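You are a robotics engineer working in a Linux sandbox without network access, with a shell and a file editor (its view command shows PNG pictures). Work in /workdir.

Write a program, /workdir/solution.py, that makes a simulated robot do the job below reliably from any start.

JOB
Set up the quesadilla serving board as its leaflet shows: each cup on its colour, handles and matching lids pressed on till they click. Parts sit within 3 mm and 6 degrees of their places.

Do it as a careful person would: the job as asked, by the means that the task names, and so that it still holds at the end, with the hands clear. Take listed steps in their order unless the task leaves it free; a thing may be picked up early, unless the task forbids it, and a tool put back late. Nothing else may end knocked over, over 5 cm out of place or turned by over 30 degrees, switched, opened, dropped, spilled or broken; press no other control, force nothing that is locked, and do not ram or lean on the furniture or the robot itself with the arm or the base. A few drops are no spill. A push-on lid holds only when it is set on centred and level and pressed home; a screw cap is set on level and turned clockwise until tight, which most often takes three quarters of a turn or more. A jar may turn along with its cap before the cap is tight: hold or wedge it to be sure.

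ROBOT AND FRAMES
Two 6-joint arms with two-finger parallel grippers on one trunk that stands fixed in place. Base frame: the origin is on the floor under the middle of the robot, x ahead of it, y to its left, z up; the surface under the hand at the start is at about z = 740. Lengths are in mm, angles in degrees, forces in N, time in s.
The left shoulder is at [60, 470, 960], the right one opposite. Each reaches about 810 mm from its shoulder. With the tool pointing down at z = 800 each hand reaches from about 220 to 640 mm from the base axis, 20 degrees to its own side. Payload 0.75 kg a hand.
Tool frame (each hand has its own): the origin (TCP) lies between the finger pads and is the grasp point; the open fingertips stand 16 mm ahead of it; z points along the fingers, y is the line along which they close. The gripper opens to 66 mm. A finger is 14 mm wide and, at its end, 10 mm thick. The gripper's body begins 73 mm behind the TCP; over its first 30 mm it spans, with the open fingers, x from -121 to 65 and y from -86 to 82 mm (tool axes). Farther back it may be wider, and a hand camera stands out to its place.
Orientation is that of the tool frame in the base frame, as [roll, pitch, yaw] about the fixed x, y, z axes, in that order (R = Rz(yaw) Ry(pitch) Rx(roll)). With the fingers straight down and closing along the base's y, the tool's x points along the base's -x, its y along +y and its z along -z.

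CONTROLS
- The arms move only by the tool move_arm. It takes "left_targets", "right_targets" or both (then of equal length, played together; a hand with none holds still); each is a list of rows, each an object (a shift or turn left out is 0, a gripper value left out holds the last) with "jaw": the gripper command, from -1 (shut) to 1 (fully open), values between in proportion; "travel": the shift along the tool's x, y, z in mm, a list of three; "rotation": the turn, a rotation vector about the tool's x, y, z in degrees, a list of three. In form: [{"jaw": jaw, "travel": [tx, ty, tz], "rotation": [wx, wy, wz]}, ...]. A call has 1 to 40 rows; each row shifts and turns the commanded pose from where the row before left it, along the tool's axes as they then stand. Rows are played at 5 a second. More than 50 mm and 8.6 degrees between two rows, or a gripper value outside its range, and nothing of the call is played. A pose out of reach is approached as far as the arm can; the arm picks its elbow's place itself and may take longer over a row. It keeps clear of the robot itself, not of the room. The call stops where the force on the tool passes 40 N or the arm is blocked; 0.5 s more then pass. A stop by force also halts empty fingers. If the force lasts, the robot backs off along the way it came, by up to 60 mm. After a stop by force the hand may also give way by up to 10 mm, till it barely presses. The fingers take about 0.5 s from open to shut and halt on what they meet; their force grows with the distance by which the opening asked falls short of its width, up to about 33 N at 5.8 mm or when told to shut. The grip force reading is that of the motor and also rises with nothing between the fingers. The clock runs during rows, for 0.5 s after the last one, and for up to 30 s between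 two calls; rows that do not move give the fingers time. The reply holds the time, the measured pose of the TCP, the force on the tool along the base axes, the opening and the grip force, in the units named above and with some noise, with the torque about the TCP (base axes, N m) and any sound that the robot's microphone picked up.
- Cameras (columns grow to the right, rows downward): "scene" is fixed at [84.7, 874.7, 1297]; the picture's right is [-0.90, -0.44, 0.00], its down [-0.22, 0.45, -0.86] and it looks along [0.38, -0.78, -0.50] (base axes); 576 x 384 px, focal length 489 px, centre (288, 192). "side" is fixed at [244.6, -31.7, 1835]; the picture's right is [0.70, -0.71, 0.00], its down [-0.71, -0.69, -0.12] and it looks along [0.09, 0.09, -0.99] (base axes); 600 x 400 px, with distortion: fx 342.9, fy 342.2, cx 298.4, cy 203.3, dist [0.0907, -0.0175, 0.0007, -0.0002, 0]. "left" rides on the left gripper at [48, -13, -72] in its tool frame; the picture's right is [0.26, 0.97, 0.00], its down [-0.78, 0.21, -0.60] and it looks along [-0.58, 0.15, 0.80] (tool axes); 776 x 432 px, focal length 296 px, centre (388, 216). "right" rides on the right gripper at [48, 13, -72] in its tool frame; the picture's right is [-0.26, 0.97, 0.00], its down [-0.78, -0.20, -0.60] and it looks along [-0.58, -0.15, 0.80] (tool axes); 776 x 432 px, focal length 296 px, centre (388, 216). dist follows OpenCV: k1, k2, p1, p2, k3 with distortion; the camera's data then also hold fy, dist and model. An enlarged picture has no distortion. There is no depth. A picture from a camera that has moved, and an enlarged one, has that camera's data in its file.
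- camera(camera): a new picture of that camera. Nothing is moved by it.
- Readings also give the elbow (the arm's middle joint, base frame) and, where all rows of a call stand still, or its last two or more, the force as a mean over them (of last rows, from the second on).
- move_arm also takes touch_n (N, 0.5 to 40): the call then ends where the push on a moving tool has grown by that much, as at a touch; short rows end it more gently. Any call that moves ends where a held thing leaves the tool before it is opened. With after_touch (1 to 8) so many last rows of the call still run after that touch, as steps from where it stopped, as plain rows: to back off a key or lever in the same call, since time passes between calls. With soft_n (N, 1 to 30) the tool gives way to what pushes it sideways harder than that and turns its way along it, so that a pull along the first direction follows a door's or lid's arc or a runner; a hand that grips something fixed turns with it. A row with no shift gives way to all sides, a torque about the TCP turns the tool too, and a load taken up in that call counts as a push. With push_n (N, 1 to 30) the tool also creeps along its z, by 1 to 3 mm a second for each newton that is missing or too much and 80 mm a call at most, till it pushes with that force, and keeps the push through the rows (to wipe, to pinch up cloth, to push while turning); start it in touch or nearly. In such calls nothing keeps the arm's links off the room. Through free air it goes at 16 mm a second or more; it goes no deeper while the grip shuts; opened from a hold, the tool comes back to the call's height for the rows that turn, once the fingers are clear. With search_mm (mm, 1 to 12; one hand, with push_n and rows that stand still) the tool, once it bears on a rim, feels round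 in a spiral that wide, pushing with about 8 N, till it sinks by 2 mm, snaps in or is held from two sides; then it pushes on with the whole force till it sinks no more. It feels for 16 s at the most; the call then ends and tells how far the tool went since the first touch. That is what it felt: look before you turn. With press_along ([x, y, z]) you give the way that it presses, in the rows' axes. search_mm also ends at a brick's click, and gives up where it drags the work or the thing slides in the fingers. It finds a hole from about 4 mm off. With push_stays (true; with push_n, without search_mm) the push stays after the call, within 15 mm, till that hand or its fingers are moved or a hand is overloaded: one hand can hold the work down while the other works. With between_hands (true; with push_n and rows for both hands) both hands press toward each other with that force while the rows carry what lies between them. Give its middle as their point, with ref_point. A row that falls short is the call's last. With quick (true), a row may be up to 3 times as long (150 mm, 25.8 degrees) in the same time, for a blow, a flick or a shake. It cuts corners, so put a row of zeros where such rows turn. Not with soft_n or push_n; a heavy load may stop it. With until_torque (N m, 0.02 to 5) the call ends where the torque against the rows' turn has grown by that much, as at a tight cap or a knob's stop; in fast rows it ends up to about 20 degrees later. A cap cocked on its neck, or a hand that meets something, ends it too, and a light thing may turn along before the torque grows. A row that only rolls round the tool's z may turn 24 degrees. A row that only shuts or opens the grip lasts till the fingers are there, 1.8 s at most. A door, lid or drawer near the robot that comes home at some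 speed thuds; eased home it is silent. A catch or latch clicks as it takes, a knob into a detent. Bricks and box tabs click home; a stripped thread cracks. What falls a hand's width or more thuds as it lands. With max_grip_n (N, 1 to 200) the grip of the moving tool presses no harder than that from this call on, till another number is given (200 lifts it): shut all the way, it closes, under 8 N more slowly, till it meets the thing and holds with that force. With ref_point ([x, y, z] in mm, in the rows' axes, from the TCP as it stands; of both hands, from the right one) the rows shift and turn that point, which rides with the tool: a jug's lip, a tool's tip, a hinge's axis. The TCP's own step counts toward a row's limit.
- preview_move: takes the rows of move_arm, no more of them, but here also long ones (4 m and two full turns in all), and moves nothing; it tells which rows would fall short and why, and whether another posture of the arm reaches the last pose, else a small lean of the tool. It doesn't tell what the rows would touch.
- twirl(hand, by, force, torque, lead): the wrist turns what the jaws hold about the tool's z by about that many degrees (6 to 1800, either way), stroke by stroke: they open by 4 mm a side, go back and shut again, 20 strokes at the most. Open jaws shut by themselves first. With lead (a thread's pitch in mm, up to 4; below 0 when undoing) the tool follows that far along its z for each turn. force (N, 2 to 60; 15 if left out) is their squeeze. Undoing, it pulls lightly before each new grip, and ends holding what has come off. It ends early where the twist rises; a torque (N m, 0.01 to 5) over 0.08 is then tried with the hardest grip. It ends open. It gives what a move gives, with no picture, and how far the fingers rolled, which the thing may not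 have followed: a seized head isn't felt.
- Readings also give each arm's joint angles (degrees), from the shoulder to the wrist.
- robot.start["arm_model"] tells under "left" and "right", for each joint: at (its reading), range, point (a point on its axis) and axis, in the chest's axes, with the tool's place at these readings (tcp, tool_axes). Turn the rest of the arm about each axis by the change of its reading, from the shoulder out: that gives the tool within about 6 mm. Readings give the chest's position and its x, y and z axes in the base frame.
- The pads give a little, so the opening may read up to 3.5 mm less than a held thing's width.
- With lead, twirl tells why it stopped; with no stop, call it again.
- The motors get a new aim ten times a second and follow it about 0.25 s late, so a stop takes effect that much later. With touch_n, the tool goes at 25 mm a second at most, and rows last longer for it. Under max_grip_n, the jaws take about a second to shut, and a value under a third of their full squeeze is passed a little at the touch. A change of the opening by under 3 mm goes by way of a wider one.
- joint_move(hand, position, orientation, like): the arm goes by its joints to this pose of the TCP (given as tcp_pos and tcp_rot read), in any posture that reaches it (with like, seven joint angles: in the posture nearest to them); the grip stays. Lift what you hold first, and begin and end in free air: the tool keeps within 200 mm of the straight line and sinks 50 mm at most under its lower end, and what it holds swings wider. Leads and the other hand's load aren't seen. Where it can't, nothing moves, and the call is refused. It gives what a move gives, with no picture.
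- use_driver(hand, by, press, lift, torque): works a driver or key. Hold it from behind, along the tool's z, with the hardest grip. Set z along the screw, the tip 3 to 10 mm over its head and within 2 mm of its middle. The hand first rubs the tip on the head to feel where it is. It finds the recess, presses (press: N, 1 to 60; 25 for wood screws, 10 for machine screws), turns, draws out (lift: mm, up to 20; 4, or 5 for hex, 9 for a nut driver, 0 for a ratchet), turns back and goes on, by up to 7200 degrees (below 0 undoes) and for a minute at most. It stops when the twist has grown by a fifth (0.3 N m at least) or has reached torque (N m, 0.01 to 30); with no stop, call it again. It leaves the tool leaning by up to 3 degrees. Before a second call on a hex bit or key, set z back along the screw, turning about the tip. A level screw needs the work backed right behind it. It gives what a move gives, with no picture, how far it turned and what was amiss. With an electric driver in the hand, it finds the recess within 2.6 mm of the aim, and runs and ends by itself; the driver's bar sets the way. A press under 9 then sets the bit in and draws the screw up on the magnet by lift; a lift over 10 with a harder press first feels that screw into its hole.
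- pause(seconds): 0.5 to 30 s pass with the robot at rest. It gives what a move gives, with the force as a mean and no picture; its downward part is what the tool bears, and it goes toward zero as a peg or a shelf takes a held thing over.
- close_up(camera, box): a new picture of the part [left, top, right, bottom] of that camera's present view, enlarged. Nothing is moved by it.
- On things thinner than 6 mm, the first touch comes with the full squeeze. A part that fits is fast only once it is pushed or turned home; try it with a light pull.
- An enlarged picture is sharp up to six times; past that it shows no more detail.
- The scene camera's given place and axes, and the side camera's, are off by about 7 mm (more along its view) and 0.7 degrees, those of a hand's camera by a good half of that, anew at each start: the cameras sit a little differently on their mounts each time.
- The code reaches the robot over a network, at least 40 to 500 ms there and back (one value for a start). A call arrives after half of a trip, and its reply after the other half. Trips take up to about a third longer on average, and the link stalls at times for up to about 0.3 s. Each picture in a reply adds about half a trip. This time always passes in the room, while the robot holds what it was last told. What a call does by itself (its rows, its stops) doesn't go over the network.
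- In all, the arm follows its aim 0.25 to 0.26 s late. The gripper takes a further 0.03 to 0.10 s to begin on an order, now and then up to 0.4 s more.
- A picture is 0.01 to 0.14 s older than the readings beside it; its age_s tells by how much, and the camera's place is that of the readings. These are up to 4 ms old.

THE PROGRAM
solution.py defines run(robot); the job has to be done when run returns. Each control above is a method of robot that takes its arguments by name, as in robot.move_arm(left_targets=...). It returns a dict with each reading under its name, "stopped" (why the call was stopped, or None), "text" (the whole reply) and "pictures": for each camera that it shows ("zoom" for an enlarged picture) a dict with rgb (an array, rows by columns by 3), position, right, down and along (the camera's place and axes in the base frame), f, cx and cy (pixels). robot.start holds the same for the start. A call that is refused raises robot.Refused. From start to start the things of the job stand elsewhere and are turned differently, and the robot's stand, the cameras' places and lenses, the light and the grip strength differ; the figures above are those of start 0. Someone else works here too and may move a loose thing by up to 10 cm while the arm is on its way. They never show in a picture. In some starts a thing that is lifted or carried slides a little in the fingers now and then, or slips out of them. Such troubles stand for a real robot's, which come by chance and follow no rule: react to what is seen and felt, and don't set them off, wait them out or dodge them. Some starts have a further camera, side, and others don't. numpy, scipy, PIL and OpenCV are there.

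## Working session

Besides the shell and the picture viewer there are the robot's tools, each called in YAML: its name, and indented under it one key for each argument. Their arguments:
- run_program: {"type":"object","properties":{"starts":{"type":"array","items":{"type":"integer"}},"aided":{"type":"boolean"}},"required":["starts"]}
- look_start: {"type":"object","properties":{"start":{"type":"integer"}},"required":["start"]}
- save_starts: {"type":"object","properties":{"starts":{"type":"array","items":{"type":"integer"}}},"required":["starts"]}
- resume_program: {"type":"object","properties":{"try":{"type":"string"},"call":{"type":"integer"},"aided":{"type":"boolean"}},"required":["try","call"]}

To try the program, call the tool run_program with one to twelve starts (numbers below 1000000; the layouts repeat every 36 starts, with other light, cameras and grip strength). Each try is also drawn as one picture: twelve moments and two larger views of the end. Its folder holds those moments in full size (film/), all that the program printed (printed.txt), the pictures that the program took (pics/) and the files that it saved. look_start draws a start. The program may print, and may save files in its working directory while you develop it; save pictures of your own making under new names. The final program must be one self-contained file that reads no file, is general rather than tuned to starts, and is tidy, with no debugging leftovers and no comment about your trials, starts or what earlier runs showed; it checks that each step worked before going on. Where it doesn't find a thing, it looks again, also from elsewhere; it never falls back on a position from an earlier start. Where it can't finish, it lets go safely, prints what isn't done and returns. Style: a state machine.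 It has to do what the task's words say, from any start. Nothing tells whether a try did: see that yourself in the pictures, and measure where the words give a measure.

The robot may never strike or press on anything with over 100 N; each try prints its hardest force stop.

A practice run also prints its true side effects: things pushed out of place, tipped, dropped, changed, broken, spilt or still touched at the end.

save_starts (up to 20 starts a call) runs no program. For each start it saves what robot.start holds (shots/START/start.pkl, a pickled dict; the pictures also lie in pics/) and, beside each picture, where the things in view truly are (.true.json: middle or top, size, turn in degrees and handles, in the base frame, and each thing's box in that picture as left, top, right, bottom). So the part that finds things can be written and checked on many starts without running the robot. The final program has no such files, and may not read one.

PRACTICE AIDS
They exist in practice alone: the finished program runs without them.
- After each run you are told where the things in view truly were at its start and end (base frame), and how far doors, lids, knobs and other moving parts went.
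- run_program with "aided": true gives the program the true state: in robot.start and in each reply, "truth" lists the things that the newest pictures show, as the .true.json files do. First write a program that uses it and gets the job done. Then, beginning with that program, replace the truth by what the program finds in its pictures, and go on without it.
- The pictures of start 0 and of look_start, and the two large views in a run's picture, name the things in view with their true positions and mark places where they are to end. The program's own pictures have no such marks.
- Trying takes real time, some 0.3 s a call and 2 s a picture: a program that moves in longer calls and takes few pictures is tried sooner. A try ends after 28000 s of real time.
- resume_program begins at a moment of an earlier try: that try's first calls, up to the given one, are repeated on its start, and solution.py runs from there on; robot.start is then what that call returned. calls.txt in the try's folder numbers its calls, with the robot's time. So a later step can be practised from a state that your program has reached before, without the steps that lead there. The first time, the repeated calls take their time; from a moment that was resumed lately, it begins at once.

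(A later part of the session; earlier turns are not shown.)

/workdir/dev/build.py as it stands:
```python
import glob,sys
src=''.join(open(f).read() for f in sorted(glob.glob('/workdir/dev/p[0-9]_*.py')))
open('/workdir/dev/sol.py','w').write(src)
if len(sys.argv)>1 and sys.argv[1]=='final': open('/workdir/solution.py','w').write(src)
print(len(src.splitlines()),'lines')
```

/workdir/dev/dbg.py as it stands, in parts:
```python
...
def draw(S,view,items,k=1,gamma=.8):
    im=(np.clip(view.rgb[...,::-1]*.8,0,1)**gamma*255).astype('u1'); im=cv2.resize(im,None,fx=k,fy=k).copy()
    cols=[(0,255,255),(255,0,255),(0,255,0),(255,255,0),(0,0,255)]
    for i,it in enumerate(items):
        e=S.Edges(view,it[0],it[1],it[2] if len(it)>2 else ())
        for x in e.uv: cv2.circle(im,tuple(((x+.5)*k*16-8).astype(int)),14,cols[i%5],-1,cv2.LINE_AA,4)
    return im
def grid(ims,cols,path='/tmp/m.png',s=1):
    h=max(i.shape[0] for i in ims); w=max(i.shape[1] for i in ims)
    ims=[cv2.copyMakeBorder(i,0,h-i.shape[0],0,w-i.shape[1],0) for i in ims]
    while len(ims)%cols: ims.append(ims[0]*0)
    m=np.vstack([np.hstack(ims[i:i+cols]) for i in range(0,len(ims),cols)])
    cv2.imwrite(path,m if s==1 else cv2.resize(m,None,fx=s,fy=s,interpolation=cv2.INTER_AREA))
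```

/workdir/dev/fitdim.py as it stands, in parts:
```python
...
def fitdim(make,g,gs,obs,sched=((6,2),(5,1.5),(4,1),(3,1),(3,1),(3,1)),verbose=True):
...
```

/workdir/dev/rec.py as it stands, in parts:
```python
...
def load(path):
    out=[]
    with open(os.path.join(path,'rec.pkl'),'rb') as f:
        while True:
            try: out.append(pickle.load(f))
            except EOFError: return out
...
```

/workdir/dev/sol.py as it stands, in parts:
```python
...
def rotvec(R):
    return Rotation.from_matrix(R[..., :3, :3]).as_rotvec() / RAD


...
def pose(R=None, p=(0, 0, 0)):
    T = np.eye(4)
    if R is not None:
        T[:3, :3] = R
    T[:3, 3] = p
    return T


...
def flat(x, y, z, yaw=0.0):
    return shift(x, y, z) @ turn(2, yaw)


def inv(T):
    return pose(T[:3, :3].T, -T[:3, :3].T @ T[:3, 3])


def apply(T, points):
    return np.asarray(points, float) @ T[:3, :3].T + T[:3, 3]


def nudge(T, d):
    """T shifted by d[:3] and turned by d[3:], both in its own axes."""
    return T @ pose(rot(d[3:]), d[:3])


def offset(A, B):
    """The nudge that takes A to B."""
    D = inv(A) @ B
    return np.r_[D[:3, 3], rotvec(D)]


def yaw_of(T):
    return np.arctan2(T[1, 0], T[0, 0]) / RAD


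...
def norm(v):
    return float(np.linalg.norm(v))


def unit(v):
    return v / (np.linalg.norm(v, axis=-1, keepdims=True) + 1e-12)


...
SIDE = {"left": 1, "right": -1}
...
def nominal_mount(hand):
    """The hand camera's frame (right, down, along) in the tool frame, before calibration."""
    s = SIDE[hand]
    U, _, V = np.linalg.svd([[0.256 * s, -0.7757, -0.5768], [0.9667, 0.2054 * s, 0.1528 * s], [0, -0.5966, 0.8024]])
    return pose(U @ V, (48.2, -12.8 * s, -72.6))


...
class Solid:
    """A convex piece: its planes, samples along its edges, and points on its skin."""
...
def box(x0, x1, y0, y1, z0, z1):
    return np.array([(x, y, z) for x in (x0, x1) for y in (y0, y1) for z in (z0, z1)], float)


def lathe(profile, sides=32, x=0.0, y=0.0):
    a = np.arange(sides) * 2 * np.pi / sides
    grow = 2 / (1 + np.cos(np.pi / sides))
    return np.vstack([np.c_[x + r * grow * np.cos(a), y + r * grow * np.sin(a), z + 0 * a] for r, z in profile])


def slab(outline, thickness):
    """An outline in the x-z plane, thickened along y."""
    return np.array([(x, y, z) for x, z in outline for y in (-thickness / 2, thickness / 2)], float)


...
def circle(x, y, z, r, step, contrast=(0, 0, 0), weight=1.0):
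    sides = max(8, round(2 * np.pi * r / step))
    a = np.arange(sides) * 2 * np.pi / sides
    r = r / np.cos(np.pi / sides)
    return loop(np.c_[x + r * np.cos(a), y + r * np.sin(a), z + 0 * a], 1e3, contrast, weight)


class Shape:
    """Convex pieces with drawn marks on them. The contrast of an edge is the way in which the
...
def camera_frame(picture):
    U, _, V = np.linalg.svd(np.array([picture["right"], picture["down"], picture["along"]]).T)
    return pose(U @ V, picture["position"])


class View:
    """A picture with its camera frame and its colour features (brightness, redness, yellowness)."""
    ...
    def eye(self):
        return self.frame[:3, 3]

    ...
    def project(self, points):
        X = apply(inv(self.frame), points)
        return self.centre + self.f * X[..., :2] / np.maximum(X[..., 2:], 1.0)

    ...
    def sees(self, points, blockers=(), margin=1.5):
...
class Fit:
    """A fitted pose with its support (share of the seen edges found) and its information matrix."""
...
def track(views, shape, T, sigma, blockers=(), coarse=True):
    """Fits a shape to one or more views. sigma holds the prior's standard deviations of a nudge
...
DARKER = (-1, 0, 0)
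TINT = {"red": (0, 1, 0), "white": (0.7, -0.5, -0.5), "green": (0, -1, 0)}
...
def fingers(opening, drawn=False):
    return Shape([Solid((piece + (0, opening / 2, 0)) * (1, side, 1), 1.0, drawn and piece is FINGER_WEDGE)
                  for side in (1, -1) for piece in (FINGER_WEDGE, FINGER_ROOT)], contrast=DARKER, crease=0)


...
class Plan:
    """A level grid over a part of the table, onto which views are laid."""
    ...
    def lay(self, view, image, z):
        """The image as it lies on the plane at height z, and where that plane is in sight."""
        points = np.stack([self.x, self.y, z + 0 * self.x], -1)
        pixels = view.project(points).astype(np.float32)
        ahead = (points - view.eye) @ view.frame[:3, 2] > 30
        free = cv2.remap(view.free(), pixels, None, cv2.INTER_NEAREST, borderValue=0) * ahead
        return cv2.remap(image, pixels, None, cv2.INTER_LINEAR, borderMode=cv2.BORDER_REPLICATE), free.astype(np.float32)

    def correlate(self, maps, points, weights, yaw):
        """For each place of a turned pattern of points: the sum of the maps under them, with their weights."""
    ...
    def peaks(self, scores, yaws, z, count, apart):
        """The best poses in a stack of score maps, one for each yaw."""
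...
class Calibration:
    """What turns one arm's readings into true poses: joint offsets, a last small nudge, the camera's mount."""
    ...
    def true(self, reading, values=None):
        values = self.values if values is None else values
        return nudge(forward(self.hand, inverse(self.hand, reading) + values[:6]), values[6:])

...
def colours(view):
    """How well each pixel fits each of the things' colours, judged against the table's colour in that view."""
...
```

```bash
cd /workdir; cat > /tmp/a.py <<'EOF'
import sys,pickle,time; sys.path.insert(0,'/workdir/dev')
import sol as S, dbg, numpy as np, cv2, rec
from scipy.spatial.transform import Rotation as R
np.set_printoptions(suppress=True,precision=3,linewidth=220,floatmode='fixed',sign=' ')
def rd(r,h): return S.pose(R.from_euler('xyz',r[h+'_tcp_rot'],degrees=True).as_matrix(),r[h+'_tcp_pos'])
for h in S.HANDS:
    D=[]
    for s in range(20):
        st=pickle.load(open(f'/workdir/shots/{s}/start.pkl','rb')); D.append(S.offset(S.nominal_mount(h),S.inv(rd(st,h))@S.camera_frame(st['pictures'][h])))
    print(h,np.mean(D,0),np.std(D,0)); M=S.nudge(S.nominal_mount(h),np.mean(D,0)); print(M[:3,3],S.rotvec(M))
np.set_printoptions(precision=2)
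def qj(r,h):
    j=r[h+'_joint angles']; s=-S.SIDE[h]; return np.array([s*j[0],j[1]-78.82,j[3]-11.18,s*j[4],j[5],s*j[6]])
for s in (13,9):
  log=rec.load(f'/workdir/runs/009_start{s}'); B,cal,pics,L=pickle.load(open(f'/workdir/runs/009_start{s}/out.pkl','rb'))
  mv=[r for n,k,r in log if n=='move_arm']; pc=pr=None; E=[]
  for (h,step,(start,ways,target,lead,q)),r in zip(L,mv):
    c=target+lead; E.append(q-qj(r,h)); q=qj(r,h)
    if pc is not None and step<20 and s==13: print(h[0],'%2d'%step,'dc',(c-pc).clip(-9.9,9.9),'dq',(q-pr).clip(-9.9,9.9),'lag',c-q,r[h+'_mean force'])
    pc,pr=c,q
  print(np.mean(E,0),np.std(E,0))
EOF
python /tmp/a.py
```

```text
left [-0.047  0.099 -0.125 -0.005  0.005  0.011] [ 0.202  0.199  0.334  0.052  0.059  0.059]
[ 48.183 -12.844 -72.759] [-31.167 -23.974  72.444]
right [-0.043  0.015 -0.021  0.006  0.022  0.009] [ 0.463  0.417  0.337  0.058  0.045  0.055]
[ 48.211  12.758 -72.626] [-25.697 -33.346 100.799]
l 15 dc [-0.01  2.21  4.65 -0.01 -6.75  0.49] dq [-0.10  2.10  3.90  0.10 -6.20  0.50] lag [-0.02 -0.32  0.09  0.15 -0.43 -0.10] [1.16, -1.07, 2.55]
l  3 dc [ 0.31  0.26  0.33 -0.49 -0.60 -0.50] dq [ 0.10  0.40  0.40 -0.20 -0.70 -0.50] lag [ 0.19 -0.45  0.02 -0.14 -0.32 -0.10] [-1.48, 1.35, 1.34]
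l  2 dc [ 0.00  0.20 -0.36  0.50 -0.45  0.50] dq [ 0.10  0.30 -0.10  0.10 -0.10  0.10] lag [ 0.09 -0.55 -0.24  0.26 -0.67  0.30] [-5.64, 6.03, -0.14]
l  2 dc [-0.01 -1.94  0.84 -0.01 -0.44 -0.00] dq [ 0.00  0.00  0.00  0.10 -0.20  0.30] lag [ 0.08 -2.49  0.60  0.15 -0.91  0.00] [5.11, -6.03, -0.45]
l  2 dc [-0.02  2.36  0.23 -0.49 -0.44 -0.50] dq [ 0.00  0.30  0.60 -0.30 -0.80 -0.20] lag [ 0.05 -0.43  0.23 -0.04 -0.55 -0.30] [-0.84, 0.25, 1.63]
l  5 dc [-0.26 -3.04 -1.64  0.50  2.43  0.50] dq [-0.10 -0.60 -0.80  0.40  1.90 -0.20] lag [-0.11 -2.87 -0.61  0.06 -0.03  0.40] [0.0, 0.7, -3.59]
l 10 dc [ 0.30 -1.73 -2.91 -0.50  4.64  0.01] dq [ 0.00 -2.00 -2.70 -0.40  4.50  0.20] lag [ 0.19 -2.60 -0.82 -0.04  0.12  0.21] [-0.28, 0.2, -3.25]
l 15 dc [-0.02  3.88  3.51  0.50 -5.14 -0.51] dq [ 0.00  1.40  2.90  0.30 -4.80 -0.10] lag [ 0.18 -0.12 -0.21  0.16 -0.23 -0.20] [0.75, -1.3, 2.3]
l  3 dc [ 0.02  0.33  0.42 -0.50 -0.75  0.50] dq [ 0.10  0.50  0.20 -0.30 -0.80  0.20] lag [ 0.09 -0.28  0.00 -0.04 -0.17  0.10] [0.2, -1.03, 2.58]
l 15 dc [ 0.00  2.67  3.85  1.90 -5.19 -3.43] dq [-0.10  2.80  2.90  1.90 -4.80 -3.60] lag [-0.11 -0.37  0.13  0.55 -0.47 -0.43] [0.94, -1.1, 2.17]
l  3 dc [ 0.30  0.31  0.26  0.21 -0.49 -0.35] dq [ 0.10  0.40  0.10  0.10 -0.70 -0.10] lag [ 0.09 -0.47  0.29  0.66 -0.26 -0.68] [0.56, -1.64, 1.98]
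l  2 dc [-0.30  0.24  0.19  0.16 -0.36 -0.26] dq [ 0.00  0.30  0.20  0.20 -0.10 -0.50] lag [-0.21 -0.53  0.27  0.62 -0.52 -0.44] [0.41, -0.91, 2.26]
l  2 dc [ 0.00  0.24  0.18  0.16 -0.36 -0.26] dq [ 0.00  0.10  0.10  0.20 -0.30 -0.30] lag [-0.21 -0.39  0.35  0.58 -0.58 -0.41] [1.47, -1.71, 2.4]
l  2 dc [ 0.00  0.24  0.17  0.16 -0.36 -0.26] dq [ 0.00  0.30  0.40  0.20 -0.50 -0.20] lag [-0.21 -0.45  0.12  0.54 -0.44 -0.47] [-0.27, 1.01, 1.69]
l  5 dc [ 0.00 -3.17 -1.39 -1.19  2.07  1.64] dq [ 0.00 -0.50 -1.00 -0.90  2.00  1.40] lag [-0.21 -3.12 -0.27  0.25 -0.37 -0.23] [0.05, 0.58, -3.37]
l 10 dc [-0.00 -2.07 -2.32 -1.46  3.84  2.58] dq [-0.10 -2.30 -2.00 -1.20  3.60  2.30] lag [-0.12 -2.89 -0.59 -0.01 -0.13  0.05] [0.23, 0.66, -3.77]
l 15 dc [ 0.30  4.22  2.92  1.96 -4.34 -3.08] dq [ 0.00  1.70  2.20  1.40 -4.10 -2.90] lag [ 0.19 -0.37  0.13  0.55 -0.37 -0.13] [0.25, -1.88, 2.15]
l  3 dc [ 0.00  0.39  0.32  0.26 -0.61 -0.44] dq [ 0.00  0.40  0.40  0.20 -0.60 -0.40] lag [ 0.19 -0.39  0.05  0.61 -0.38 -0.17] [-0.33, -0.46, 2.03]
r 15 dc [-0.00  1.38  5.76  0.50 -7.05  0.01] dq [ 0.00  1.80  4.40  0.20 -6.30  0.30] lag [ 0.14 -0.44  0.16  0.12 -0.44  0.09] [1.63, 1.88, 2.72]
r  3 dc [-0.01  0.20  0.41 -0.50 -0.61 -0.50] dq [ 0.00  0.10  0.60 -0.20 -0.80 -0.30] lag [ 0.13 -0.35 -0.02 -0.18 -0.25 -0.11] [1.72, 2.0, 2.66]
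r  2 dc [-0.29  0.15  0.01  0.50 -0.45 -0.01] dq [-0.10  0.30  0.10  0.40 -0.60 -0.20] lag [-0.06 -0.49 -0.11 -0.08 -0.10  0.09] [1.37, 1.49, 2.11]
r  2 dc [ 0.30 -1.99  0.58 -0.50 -0.45  0.51] dq [ 0.00  0.00  0.40 -0.30 -0.20  0.00] lag [ 0.24 -2.48  0.07 -0.28 -0.35  0.59] [6.87, 8.79, 0.1]
r  2 dc [-0.00  2.31  0.28 -0.00 -0.44  0.00] dq [ 0.10  0.00  0.60 -0.10 -0.90  0.00] lag [ 0.14 -0.17 -0.25 -0.18  0.11  0.59] [1.81, 2.17, 2.19]
r  5 dc [ 0.00 -2.82 -1.88  0.50  2.46 -0.00] dq [ 0.00 -0.30 -0.80  0.20  2.00  0.20] lag [ 0.15 -2.69 -1.34  0.12  0.56  0.39] [-0.46, -1.22, -3.68]
r 10 dc [-0.01 -1.14 -3.68 -0.50  4.83 -0.01] dq [ 0.00 -1.20 -3.70 -0.10  4.90  0.00] lag [ 0.14 -2.63 -1.32 -0.28  0.49  0.39] [-0.53, -0.95, -3.62]
r 15 dc [-0.30  3.29  4.28 -0.00 -5.33  0.01] dq [ 0.00  0.70  3.20 -0.40 -4.60  0.10] lag [-0.16 -0.04 -0.24  0.12 -0.24  0.29] [1.23, 2.17, 2.56]
r  3 dc [-0.01  0.25  0.51  0.50 -0.76 -0.50] dq [ 0.00  0.20  0.60  0.40 -1.00  0.00] lag [-0.17  0.01 -0.32  0.22  0.00 -0.21] [1.84, 2.36, 2.51]
r 15 dc [-0.30  1.86  4.85 -1.35 -5.48  3.03] dq [-0.10  1.80  3.90 -1.50 -5.40  2.80] lag [-0.13  0.11 -0.66 -0.22 -0.01  0.46] [0.99, 2.57, 2.33]
r  3 dc [-0.02  0.24 -0.27 -0.15 -0.51  0.30] dq [ 0.00  0.60  0.00 -0.10 -0.10  0.50] lag [-0.14 -0.25 -0.93 -0.26 -0.42  0.25] [-4.11, -8.1, 0.4]
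r  2 dc [ 0.32  0.19  0.23 -0.11 -0.37  0.22] dq [ 0.10  0.10  0.00 -0.20 -0.80  0.40] lag [ 0.07 -0.17 -0.70 -0.17  0.01  0.07] [0.05, -0.28, 2.0]
r  2 dc [-0.30  0.19  0.23 -0.02 -0.37 -0.02] dq [-0.10  0.10  0.30  0.00 -0.60  0.00] lag [-0.13 -0.07 -0.77 -0.19  0.24  0.06] [-0.41, 0.21, 2.12]
r  2 dc [-0.00  0.20  0.22 -0.21 -0.00  0.46] dq [-0.10  0.20  0.00 -0.30  0.00  0.60] lag [-0.03 -0.08 -0.55 -0.10  0.24 -0.08] [0.53, 1.76, 2.33]
r  5 dc [ 0.30 -2.96 -1.01  0.98  1.75 -1.46] dq [ 0.20 -0.20 -0.60  1.00  1.90 -1.50] lag [ 0.07 -2.84 -0.96 -0.12  0.09 -0.04] [0.98, 1.56, -2.93]
r 10 dc [-0.30 -1.50 -3.01  1.03  4.03 -2.26] dq [-0.20 -1.60 -2.70  1.20  3.90 -2.30] lag [-0.03 -2.74 -1.27 -0.29  0.22 -0.00] [-0.56, -1.02, -3.72]
r 15 dc [ 0.30  3.65  3.61 -1.53 -4.53  2.76] dq [ 0.10  1.20  2.50 -1.40 -4.00  2.20] lag [ 0.17 -0.29 -0.16 -0.42 -0.31  0.56] [0.62, 1.21, 1.57]
r  3 dc [ 0.00  0.30 -0.19 -0.18 -0.63  0.37] dq [ 0.10  0.30  0.00 -0.30 -0.40  0.70] lag [ 0.07 -0.29 -0.35 -0.30 -0.54  0.23] [-1.3, -2.57, 1.41]
[ 0.00  0.04 -0.02 -0.00 -0.04 -0.01] [ 0.03  0.05  0.08  0.05  0.07  0.08]
[-0.01  0.05 -0.01  0.02 -0.05 -0.04] [ 0.03  0.05  0.10  0.05  0.08  0.08]
```

```bash
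cd /workdir; cat > /tmp/a.py <<'EOF'
import sys,pickle,time; sys.path.insert(0,'/workdir/dev')
import sol as S, dbg, numpy as np, cv2, rec
from scipy.spatial.transform import Rotation as R
np.set_printoptions(suppress=True,precision=2,linewidth=220,floatmode='fixed',sign=' ')
def rd(r,h): return S.pose(R.from_euler('xyz',r[h+'_tcp_rot'],degrees=True).as_matrix(),r[h+'_tcp_pos'])
for s in (13,9):
  log=rec.load(f'/workdir/runs/009_start{s}')
  for h in S.HANDS:
    st=log[0][2]; print(s,h,'start',S.offset(rd(st,h),S.camera_frame(st['pictures'][h])@S.inv(S.nominal_mount(h))))
    D=[]
    for i,(n,k,r) in enumerate(log[:-1]):
        if n=='move_arm' and h+'_targets' in k and log[i+1][0]=='camera':
            D.append(S.offset(rd(r,h),S.camera_frame(log[i+1][2]['pictures'][h])@S.inv(S.nominal_mount(h))))
    print(np.mean(D,0),np.std(D,0))
EOF
python /tmp/a.py
```

```text
13 left start [ 0.46 -0.15 -0.46 -0.12 -0.09 -0.02]
[ 0.22 -0.11 -0.24 -0.09 -0.04 -0.04] [ 0.21  0.13  0.15  0.04  0.06  0.04]
13 right start [-0.02 -0.72  0.13 -0.12 -0.10 -0.01]
[ 0.24 -0.40 -0.04 -0.06 -0.05 -0.05] [ 0.32  0.22  0.16  0.07  0.04  0.02]
9 left start [ 0.07 -0.13 -0.14  0.09 -0.06 -0.03]
[ 0.17  0.01 -0.14  0.05 -0.05 -0.06] [ 0.14  0.13  0.16  0.05  0.04  0.03]
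9 right start [ 0.47 -0.39 -0.21  0.06 -0.00 -0.07]
[ 0.43 -0.13  0.03  0.06 -0.04 -0.08] [ 0.21  0.28  0.22  0.04  0.05  0.03]
```

```bash
cd /workdir; cat > /tmp/a.py <<'EOF'
import sys,pickle,time; sys.path.insert(0,'/workdir/dev')
import sol as S, dbg, numpy as np, cv2, rec
B,cal,pics,L=pickle.load(open(f'/workdir/runs/009_start13/out.pkl','rb'))
dbg.grid([p['rgb'][...,::-1] for h,p in pics],4,s=.55)
EOF
python /tmp/a.py
```

```text
(no output)
```

View /tmp/m.png

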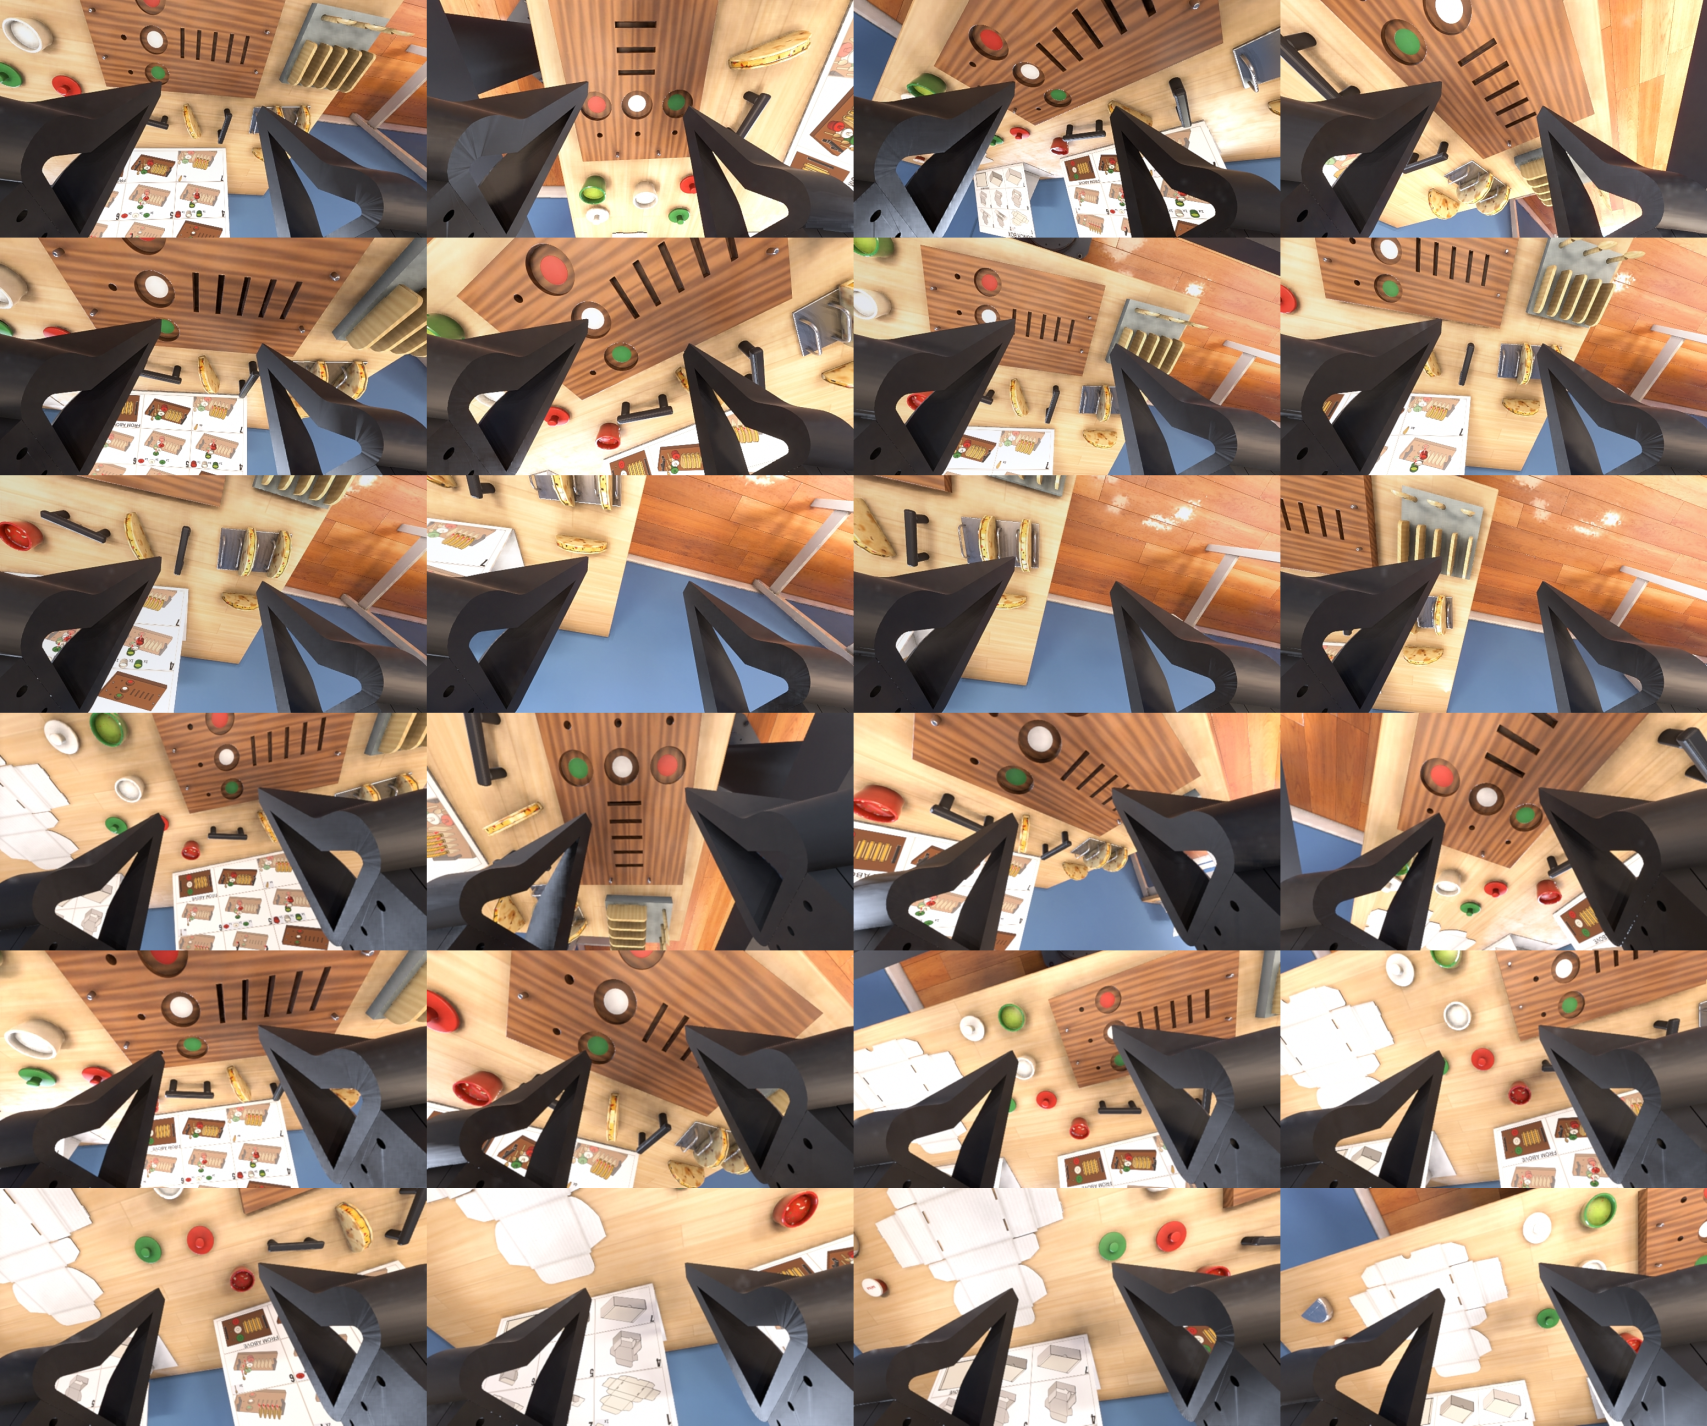

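```bash
cd /workdir; cat > dev/shapes_fit.py <<'EOF'
from sol import *
def rounded(x,z0,z1,r,n=4):
    a=np.linspace(0,np.pi/2,n+1)
    return [(s*(x-r+r*np.cos(t)),z1-r+r*np.sin(t)) for s in (1,-1) for t in a]+[(x,z0),(-x,z0)]
def cup(g,c='red'):
    return Shape([Solid(lathe([(g['r0'],0),(g['rm'],g['zm']),(g['r1'],g['h']-1),(g['r1']-.7,g['h'])]))],[circle(0,0,g['h'],g['ri'],3,weight=.5)],TINT[c])
CUP=dict(r0=21,rm=24.5,zm=20,r1=26,h=34,ri=22.5)
def lid(g,c='red'):
    return Shape([Solid(lathe([(g['r'],g['z0']),(g['r'],g['z1']-.7),(g['r']-.7,g['z1'])])),Solid(lathe([(g['rs'],g['z1']),(g['rs'],g['zs'])],16),1.5),
       Solid(lathe([(g['rk'],g['zs']),(g['rk'],g['h']-1),(g['rk']-1,g['h'])],16),1.5)],contrast=TINT[c])
LID=dict(r=26.5,z0=5,z1=9,rs=7.5,zs=19,rk=8.5,h=24)
def handle(g,c=None):
    l,w,z0,z1,k=g['l'],g['w'],g['z0'],g['z1'],g['k']
    bar=np.vstack([box(-l,l,-w+k,w-k,z0+k,z1-k),box(-l+k,l-k,-w,w,z0+k,z1-k),box(-l+k,l-k,-w+k,w-k,z0,z1)])
    return Shape([Solid(bar)]+[Solid(lathe([(g['r'],0),(g['r'],z0)],16,x)) for x in (-36,36)],contrast=DARKER,crease=0)
HANDLE=dict(l=50,w=7,z0=30,z1=41,k=1.5,r=7.5)
def ques(g,c=None):
    a=np.radians(np.arange(0,181,15)); arc=np.c_[g['l']*np.sign(np.cos(a))*abs(np.cos(a))**(g['p']/10),g['z0']+(g['h']-g['z0'])*np.sin(a)**(g['p']/10)]
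    marks=[]
    for s in (1,-1):
        for p,q in zip(arc[:-1],arc[1:]):
            for t in (1/6,.5,5/6):
                m=p+(q-p)*t; d=unit(q-p); marks.append([m[0],s*g['b'],m[1],d[0],0,d[1],0,-s,0,0,0,1,1])
    return Shape([Solid(slab(list(arc)+[(g['l']-2,0),(2-g['l'],0)],2*g['w']))],[np.array(marks)],crease=0)
QUES=dict(l=51.5,z0=5,h=52,w=7.5,b=4.5,p=10)
def divider_solids(g,T=np.eye(4),tab=True):
    return [Solid(apply(T,slab(rounded(g['dl'],g['dz'],g['dh'],g['dr']),2*g['dw'])))]+([Solid(apply(T,box(-25,25,-3,3,0,g['dz'])))] if tab else [])
def spoon_solids(g,T=np.eye(4),z0=0):
    a=np.arange(20)*np.pi/10
    return [Solid(apply(T,lathe([(g['sr'],z0),(g['sr'],g['sz'])],12)),1.5),Solid(apply(T,slab(np.c_[g['sw']*np.cos(a),g['sh']-g['sl']+g['sl']*np.sin(a)],2*g['st'])),1.5)]
def rack(g,c=None):
    "origin: under the middle divider at the table; x along the row, spoons toward -y"
    solids=[Solid(box(-g['x'],g['x'],g['y0'],g['y1'],0,g['z']))]
    for k in range(5): solids+=divider_solids(g,flat(30*k-60,0,6,90),False)
    for k in range(3): solids+=spoon_solids(g,flat(50*k-50,g['sy'],4),g['z']-4)
    return Shape(solids,crease=.7)
RACK=dict(x=80,y0=-100,y1=50,z=18,sy=-80,dl=42,dz=12,dh=46,dr=10,dw=3,sr=4,sz=55,sw=11.5,sh=84,sl=16,st=1.5)
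EOF
cat >> dev/p3_seeing.py <<'EOF'


def ring(radius, count):
    a = np.arange(count) * 2 * np.pi / count
    return np.c_[radius * np.cos(a), radius * np.sin(a), 0 * a]


def patch(x0, x1, y0, y1, step=4.0):
    return np.array([(x, y, 0) for x in np.arange(x0, x1 + 0.1, step) for y in np.arange(y0, y1 + 0.1, step)])


def sweep_colour(views, plan, colour, z, inside, outside, yaws, count, apart):
    """Poses at which a level pattern at height z has the colour on its inside points and not on the others."""
    total, weight = 0, 1e-3
    for view in views:
        image, free = plan.lay(view, colours(view)[colour].astype(np.float32), z)
        height = view.eye[2] - z
        distance = np.sqrt((plan.x - view.eye[0]) ** 2 + (plan.y - view.eye[1]) ** 2 + height ** 2)
        quality = free * (height / distance) ** 6 * (300 / distance) ** 2
        total, weight = total + image * quality, weight + quality
    image = (total / weight).astype(np.float32)
    weights = np.r_[np.full(len(inside), 1 / len(inside)), np.full(len(outside), -1 / len(outside))]
    scores = [plan.correlate([image], np.vstack([inside, outside]), [weights], yaw) for yaw in yaws]
    return plan.peaks(scores, yaws, z, count, apart)


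def best_views(views, shape, T, count, blockers=()):
    """The views that show most of a shape, most closely and from above."""
    points = apply(T, shape.corners[::max(1, len(shape.corners) // 24)])

    def worth(view):
        ray = view.eye - points.mean(0)
        return view.sees(points, blockers).mean() ** 3 * (ray[2] / norm(ray)) / max(norm(ray), 150)
    ranked = sorted(((worth(view), i) for i, view in enumerate(views)), reverse=True)[:count]
    return [views[i] for value, i in ranked if value > 0.25 * ranked[0][0] and value > 1e-4]
EOF
python dev/build.py; cat > dev/data.py <<'EOF'
import pickle, sol as S, numpy as np, json
def truth(s):
    return json.load(open(f'/workdir/shots/{s}/pics/000_scene.true.json'))['things']
def views(s):
    F=S.fingers(66)
    if s in (4,6,14):
        B,out=pickle.load(open(f'/tmp/views{s}.pkl','rb')); return B,[S.View(p,fr,[(F,tool)]) for h,p,fr,tool in out[::2]]
    B,cal,pics,L=pickle.load(open(f'/workdir/runs/009_start{s}/out.pkl','rb')); C={}
    for h in S.HANDS: C[h]=S.Calibration(h); C[h].values,C[h].mount=cal[h]
    return B,[C[h].view(p,F) for h,p in pics]
EOF
cat > /tmp/a.py <<'EOF'
import sys,pickle,time; sys.path.insert(0,'/workdir/dev')
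import sol as S, dbg, numpy as np, cv2, data, shapes_fit as G
np.set_printoptions(suppress=True,precision=1,linewidth=220)
for s in (9,13,4,6,14):
    B,V=data.views(s); plan=S.Plan(200,820,-640,600,3.); found=[]; t=time.time()
    def test(name,shape,cands,z,sig,arg=None):
        out=[]
        for sc,T in cands:
            T=T.copy(); T[2,3]=z; vs=S.best_views(V,shape,T,3); f=S.track(vs,shape,T,sig) if vs else S.Fit(T)
            out.append('(%.0f %.0f %.0f) %.2f/%.2f'%(*f.T[:2,3],S.yaw_of(f.T),sc,f.support)); found.append((name,arg,f.T,sc,f.support))
        print(s,name,arg,' '.join(out))
    disc=np.vstack([S.ring(r,n) for r,n in ((8,6),(15,12),(21,16))])
    for c in S.LANES:
        test('cup',G.cup(G.CUP,c),S.sweep_colour(V,plan,c,768,disc,S.ring(35,32),[0],3,40),740,[5,5,0,0,0,0],c)
        test('lid',G.lid(G.LID,c),S.sweep_colour(V,plan,c,749,disc,S.ring(33,32),[0],3,40),740,[5,5,0,0,0,0],c)
    test('handle',G.handle(G.HANDLE),S.sweep_colour(V,plan,'black',778,S.patch(-44,44,-3,3,3),np.vstack([S.patch(-24,24,-15,-15),S.patch(-24,24,15,15),S.patch(60,60,-4,4),S.patch(-60,-60,-4,4)]),np.arange(0,180,6),4,30),740,[4,4,0,0,0,4])
    test('ques',G.ques(G.QUES),S.sweep_colour(V,plan,'orange',786,S.patch(-36,36,-2,2,2),np.vstack([S.patch(-28,28,-14,-14),S.patch(-28,28,14,14)]),np.arange(0,180,6),7,25),742,[8,4,2,0,0,4])
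    test('rack',G.rack(G.RACK),S.sweep_colour(V,plan,'grey',758,S.patch(-72,72,-95,-50,6),np.vstack([S.patch(-72,72,-118,-112,6),S.patch(96,102,-90,40,6),S.patch(-102,-96,-90,40,6),S.patch(-60,60,-30,30,30)]),np.arange(0,360,6),3,30),740,[6,6,0,0,0,3])
    print(time.time()-t, [(x['name'][:5],x['centre'][:2],x['yaw']) for x in data.truth(s) if x['name'][0] in 'tsg'])
    pickle.dump(found,open(f'/tmp/found{s}.pkl','wb'))
EOF
python /tmp/a.py
```

```text
748 lines
9 cup red (574 -320 0) 0.85/0.19 (473 -161 0) 0.74/0.57 (750 -4 0) 0.28/0.23
9 lid red (578 -322 0) 1.00/0.78 (478 -163 0) 0.64/0.33 (349 -6 0) 0.30/0.13
9 cup white (723 -188 0) 0.97/0.53 (375 -302 0) 0.77/0.17 (794 319 0) 0.75/0.24
9 lid white (376 -305 0) 1.00/0.69 (747 -189 0) 0.85/0.37 (794 318 0) 0.66/0.19
9 cup green (479 -284 0) 0.80/0.15 (392 -213 0) 0.63/0.59 (467 1 0) 0.31/0.14
9 lid green (480 -291 0) 1.00/0.77 (396 -225 0) 0.53/0.35 (506 -9 0) 0.35/0.16
9 handle None (636 134 21) 0.94/0.62 (631 -136 96) 0.83/0.59 (601 123 19) 0.61/0.29 (434 337 1) 0.61/0.26
9 ques None (509 322 85) 0.89/0.54 (510 324 85) 0.71/0.52 (502 279 76) 0.71/0.33 (621 288 175) 0.62/0.59 (666 65 10) 0.58/0.44 (673 65 9) 0.49/0.43 (618 254 175) 0.48/0.65
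9 rack None (428 354 -92) 0.87/0.49 (288 363 90) 0.74/0.24 (430 324 -92) 0.70/0.33
19.90664052963257 [('servi', [425.0, 54.0], -90.0), ('toast', [504.0, 329.0], 176.0), ('toast', [664.0, 73.0], 102.0), ('toast', [616.0, 294.0], -95.0), ('toast', [614.0, 260.0], -95.0), ('salsa', [474.0, -155.0], 87.0), ('sour ', [723.0, -178.0], 117.0), ('guaca', [393.0, -208.0], 129.0)]
13 cup red (521 -211 0) 0.84/0.26 (624 -151 0) 0.83/0.38 (320 -27 0) 0.21/0.14
13 lid red (528 -216 0) 0.99/0.56 (635 -151 0) 0.71/0.39 (330 -39 0) 0.25/0.25
13 cup white (423 -236 0) 0.99/0.55 (319 -325 0) 0.83/0.22 (218 -393 0) 0.66/0.10
13 lid white (317 -323 0) 1.00/0.50 (426 -243 0) 0.83/0.23 (228 -637 0) 0.59/0.14
13 cup green (518 -330 0) 0.84/0.21 (317 -219 0) 0.57/0.41 (436 -23 0) 0.31/0.12
13 lid green (519 -325 0) 1.00/0.60 (316 -230 0) 0.43/0.27 (449 -20 0) 0.34/0.13
13 handle None (572 144 -2) 0.60/0.49 (199 32 78) 0.60/0.16 (248 -92 90) 0.58/0.25 (575 -46 78) 0.57/0.40
13 ques None (545 49 19) 0.26/0.22 (578 60 25) 0.22/0.52 (661 309 100) 0.22/0.42 (660 305 94) 0.18/0.45 (500 38 11) 0.17/0.14 (645 357 112) 0.17/0.21 (546 273 12) 0.16/0.53
13 rack None (385 312 -89) 0.83/0.40 (728 506 0) 0.79/0.15 (265 319 90) 0.74/0.23
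19.227588653564453 [('servi', [392.0, 23.0], -86.0), ('toast', [539.0, 336.0], -80.0), ('toast', [664.0, 303.0], -174.0), ('toast', [551.0, 269.0], -80.0), ('toast', [580.0, 57.0], -64.0), ('salsa', [622.0, -156.0], -18.0), ('sour ', [423.0, -237.0], -130.0), ('guaca', [317.0, -221.0], 101.0)]
4 cup red (495 -198 0) 0.73/0.25 (574 65 0) 0.72/0.51 (321 65 0) 0.27/0.19
4 lid red (508 -242 0) 0.89/0.88 (595 53 0) 0.53/0.33 (315 58 0) 0.28/0.11
4 cup white (422 -125 0) 0.92/0.54 (560 -89 0) 0.77/0.18 (301 359 0) 0.59/0.13
4 lid white (592 -113 0) 0.92/0.68 (428 -138 0) 0.59/0.22 (228 -162 0) 0.48/0.10
4 cup green (411 -218 0) 0.78/0.22 (300 -120 0) 0.68/0.49 (437 67 0) 0.29/0.14
4 lid green (413 -265 0) 0.82/0.82 (289 -150 0) 0.45/0.31 (460 44 0) 0.34/0.10
4 handle None (610 -213 23) 0.78/0.57 (596 171 85) 0.63/0.54 (554 -207 140) 0.42/0.22 (241 -78 177) 0.41/0.09
4 ques None (679 402 31) 0.62/0.37 (535 231 87) 0.56/0.41 (701 413 22) 0.53/0.55 (509 436 29) 0.49/0.39 (530 205 71) 0.46/0.24 (531 441 5) 0.45/0.61 (532 241 99) 0.45/0.31
4 rack None (380 392 -98) 0.71/0.51 (244 416 85) 0.69/0.26 (464 363 89) 0.69/0.21
25.00735116004944 [('servi', [386.0, 115.0], -92.0), ('toast', [523.0, 439.0], -88.0), ('toast', [696.0, 416.0], 111.0), ('toast', [531.0, 234.0], 179.0), ('toast', [656.0, 228.0], -7.0), ('salsa', [569.0, 66.0], 132.0), ('sour ', [418.0, -124.0], 50.0), ('guaca', [295.0, -120.0], 125.0)]
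6 cup red (605 -89 0) 0.79/0.18 (480 -230 0) 0.77/0.45 (707 -115 0) 0.28/0.14
6 lid red (637 -96 0) 0.92/0.73 (504 -239 0) 0.58/0.23 (755 -125 0) 0.28/0.30
6 cup white (389 -319 0) 0.85/0.18 (292 -343 0) 0.57/0.36 (311 248 0) 0.55/0.12
6 lid white (400 -358 0) 0.86/0.64 (461 -496 0) 0.56/0.37 (412 -430 0) 0.54/0.25
6 cup green (395 -234 0) 0.80/0.10 (307 -207 0) 0.72/0.50 (483 -43 0) 0.31/0.09
6 lid green (398 -237 0) 0.99/0.73 (307 -232 0) 0.47/0.24 (476 -54 0) 0.34/0.12
6 handle None (541 52 91) 0.73/0.45 (620 -344 166) 0.45/0.55 (539 83 90) 0.43/0.22 (540 22 90) 0.42/0.20
6 ques None (483 261 72) 0.71/0.31 (622 281 18) 0.59/0.32 (488 284 83) 0.53/0.47 (472 229 70) 0.50/0.22 (550 -80 46) 0.49/0.27 (644 284 -1) 0.47/0.56 (560 -68 63) 0.45/0.47
6 rack None (376 301 -90) 0.82/0.45 (215 300 90) 0.79/0.27 (379 267 -98) 0.73/0.30
23.83202815055847 [('servi', [412.0, 18.0], -92.0), ('toast', [648.0, 121.0], -149.0), ('toast', [645.0, 284.0], -92.0), ('toast', [491.0, 287.0], 173.0), ('toast', [563.0, -66.0], 153.0), ('salsa', [483.0, -227.0], 77.0), ('sour ', [298.0, -335.0], -52.0), ('guaca', [311.0, -206.0], -152.0)]
14 cup red (416 -201 0) 0.58/0.53 (580 -318 0) 0.36/0.28 (472 69 0) 0.31/0.14
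14 lid red (608 -369 0) 0.47/0.80 (430 -224 0) 0.36/0.33 (477 81 0) 0.35/0.14
14 cup white (429 -288 0) 0.85/0.17 (538 -267 0) 0.72/0.40 (786 52 0) 0.58/0.21
14 lid white (439 -325 0) 0.84/0.53 (799 161 0) 0.53/0.12 (790 -112 0) 0.52/0.20
14 cup green (608 30 0) 0.84/0.13 (327 -217 0) 0.69/0.50 (329 73 0) 0.29/0.11
14 lid green (631 28 0) 0.99/0.79 (339 -240 0) 0.53/0.19 (347 57 0) 0.33/0.09
14 handle None (640 125 34) 0.76/0.57 (606 113 32) 0.57/0.29 (661 139 34) 0.57/0.28 (207 -2 90) 0.38/0.12
14 ques None (576 206 16) 0.71/0.40 (596 210 5) 0.59/0.54 (570 274 22) 0.55/0.37 (553 301 37) 0.53/0.27 (549 197 24) 0.52/0.31 (587 311 8) 0.47/0.46 (590 278 6) 0.46/0.60
14 rack None (382 285 -86) 0.77/0.43 (253 253 100) 0.74/0.18 (384 248 -87) 0.67/0.35
22.47559905052185 [('servi', [396.0, 14.0], 94.0), ('toast', [581.0, 306.0], -86.0), ('toast', [584.0, 273.0], -86.0), ('toast', [518.0, 373.0], -78.0), ('toast', [589.0, 205.0], -86.0), ('salsa', [406.0, -203.0], 82.0), ('sour ', [526.0, -267.0], 162.0), ('guaca', [316.0, -218.0], 101.0)]
```

```bash
cd /workdir; cat > /tmp/a.py <<'EOF'
import sys,pickle,time; sys.path.insert(0,'/workdir/dev')
import sol as S, dbg, numpy as np, cv2, data, shapes_fit as G
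from fitdim import *
np.set_printoptions(suppress=True,precision=1,linewidth=220)
obs={k:[] for k in ('cup','lid','handle','ques','rack')}
for s in (9,13,4,6,14):
    B,V=data.views(s); found=pickle.load(open(f'/tmp/found{s}.pkl','rb')); tr=data.truth(s)
    W=B@S.inv(S.flat(*tr[0]['centre'][:2],764,tr[0]['yaw']))
    def add(k,shape,T,sig,arg=None,n=3):
        vs=S.best_views(V,shape,T,n)
        if vs:
            T=S.track(vs,shape,T,sig).T; obs[k].append(dict(views=[(v,arg) for v in vs],T=T,sigma=np.array(sig)*.7))
    for c in S.LANES:
        for k,sh in (('cup',G.cup(G.CUP,c)),('lid',G.lid(G.LID,c))):
            f=max([x for x in found if x[0]==k and x[1]==c],key=lambda x:x[4]); add(k,sh,f[2],[3,3,0,0,0,0],c)
    for f in sorted([x for x in found if x[0]=='handle'],key=lambda x:-x[4])[:2]:
        if f[4]>.39: add('handle',G.handle(G.HANDLE),f[2],[3,3,0,0,0,2],n=4)
    for t in tr:
        if t['name'].startswith('toast'): add('ques',G.ques(G.QUES),W@S.flat(*t['centre'][:2],t['foot_top_z'][0],t['yaw']+90),[2,2,0,0,0,1])
    f=max([x for x in found if x[0]=='rack'],key=lambda x:x[4]); add('rack',G.rack(G.RACK),f[2],[3,3,0,0,0,1],n=4)
    for v in V: v.blurred={}; v.classes={}
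R={}
R['cup']=fitdim(G.cup,G.CUP,dict(r0=3,rm=2,r1=2,h=.3,ri=2),obs['cup'])
R['lid']=fitdim(G.lid,G.LID,dict(r=2,z0=2,z1=2,rs=2,zs=3,rk=2,h=3),obs['lid'])
R['handle']=fitdim(G.handle,G.HANDLE,dict(l=3,w=2,z0=4,z1=4,k=1,r=2),obs['handle'])
R['ques']=fitdim(G.ques,G.QUES,dict(l=2,z0=3,h=2,w=1,b=2,p=2),obs['ques'])
R['rack']=fitdim(G.rack,G.RACK,dict(x=8,y0=8,y1=8,z=2,sy=3,dl=1,dr=3,sz=5,sw=1,sl=3,st=1),obs['rack'],sched=((8,3),(6,2),(5,1.5),(4,1),(3,1),(3,1)))
ims=[]
for k,mk in (('cup',G.cup),('lid',G.lid),('handle',G.handle),('ques',G.ques),('rack',G.rack)):
    oo=sorted(obs[k],key=lambda o:np.linalg.norm(o['views'][0][0].eye-o['fit'][:3,3]))[:5]
    for o in oo:
        v,a=o['views'][0]; sh=mk(R[k],a); im=dbg.draw(S,v,[(sh,o['fit'])],3); uv=v.project(S.apply(o['fit'],sh.corners))*3; c=(uv.min(0)+uv.max(0))/2; r=max((uv.max(0)-uv.min(0)).max()*.6,60)
        M=np.array([[150/r,0,150-c[0]*150/r],[0,150/r,150-c[1]*150/r]]); ims.append(cv2.warpAffine(im,M,(300,300)))
dbg.grid(ims,5)
EOF
time python /tmp/a.py | grep -B1 '^sd'
```

```text
{'r0': 19.79, 'rm': 24.16, 'r1': 25.94, 'h': 32.63, 'ri': 25.34} rms 0.59 in 0.63
sd {'r0': 0.07, 'rm': 0.06, 'r1': 0.03, 'h': 0.07, 'ri': 0.05}
--
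{'r': 26.34, 'z0': 5.21, 'z1': 9.56, 'rs': 7.27, 'zs': 22.71, 'rk': 8.12, 'h': 24.97} rms 0.44 in 0.79
sd {'r': 0.03, 'z0': 0.1, 'z1': 0.09, 'rs': 0.08, 'zs': 0.14, 'rk': 0.07, 'h': 0.12}
--
{'l': 49.23, 'w': 6.36, 'z0': 27.39, 'z1': 38.13, 'k': 1.96, 'r': 7.5} rms 0.38 in 0.84
sd {'l': 0.1, 'w': 0.06, 'z0': 0.14, 'z1': 0.13, 'k': 0.16, 'r': 0.04}
--
{'l': 51.76, 'z0': 4.76, 'h': 52.11, 'w': 5.14, 'b': 4.69, 'p': 10.48} rms 0.56 in 0.67
sd {'l': 0.08, 'z0': 0.37, 'h': 0.09, 'w': 0.03, 'b': 0.04, 'p': 0.07}
--
{'x': 72.43, 'y0': -96.46, 'y1': 48.67, 'z': 17.68, 'sy': -79.96, 'dl': 41.33, 'dr': 11.61, 'sz': 55.51, 'sw': 11.77, 'sl': 16.2, 'st': 1.73} rms 0.55 in 0.68
sd {'x': 0.11, 'y0': 0.15, 'y1': 0.21, 'z': 0.04, 'sy': 0.12, 'dl': 0.12, 'dr': 0.41, 'sz': 0.44, 'sw': 0.4, 'sl': 0.4, 'st': 0.09}
real	3m8.662s
user	2m59.537s
sys	0m5.515s
```

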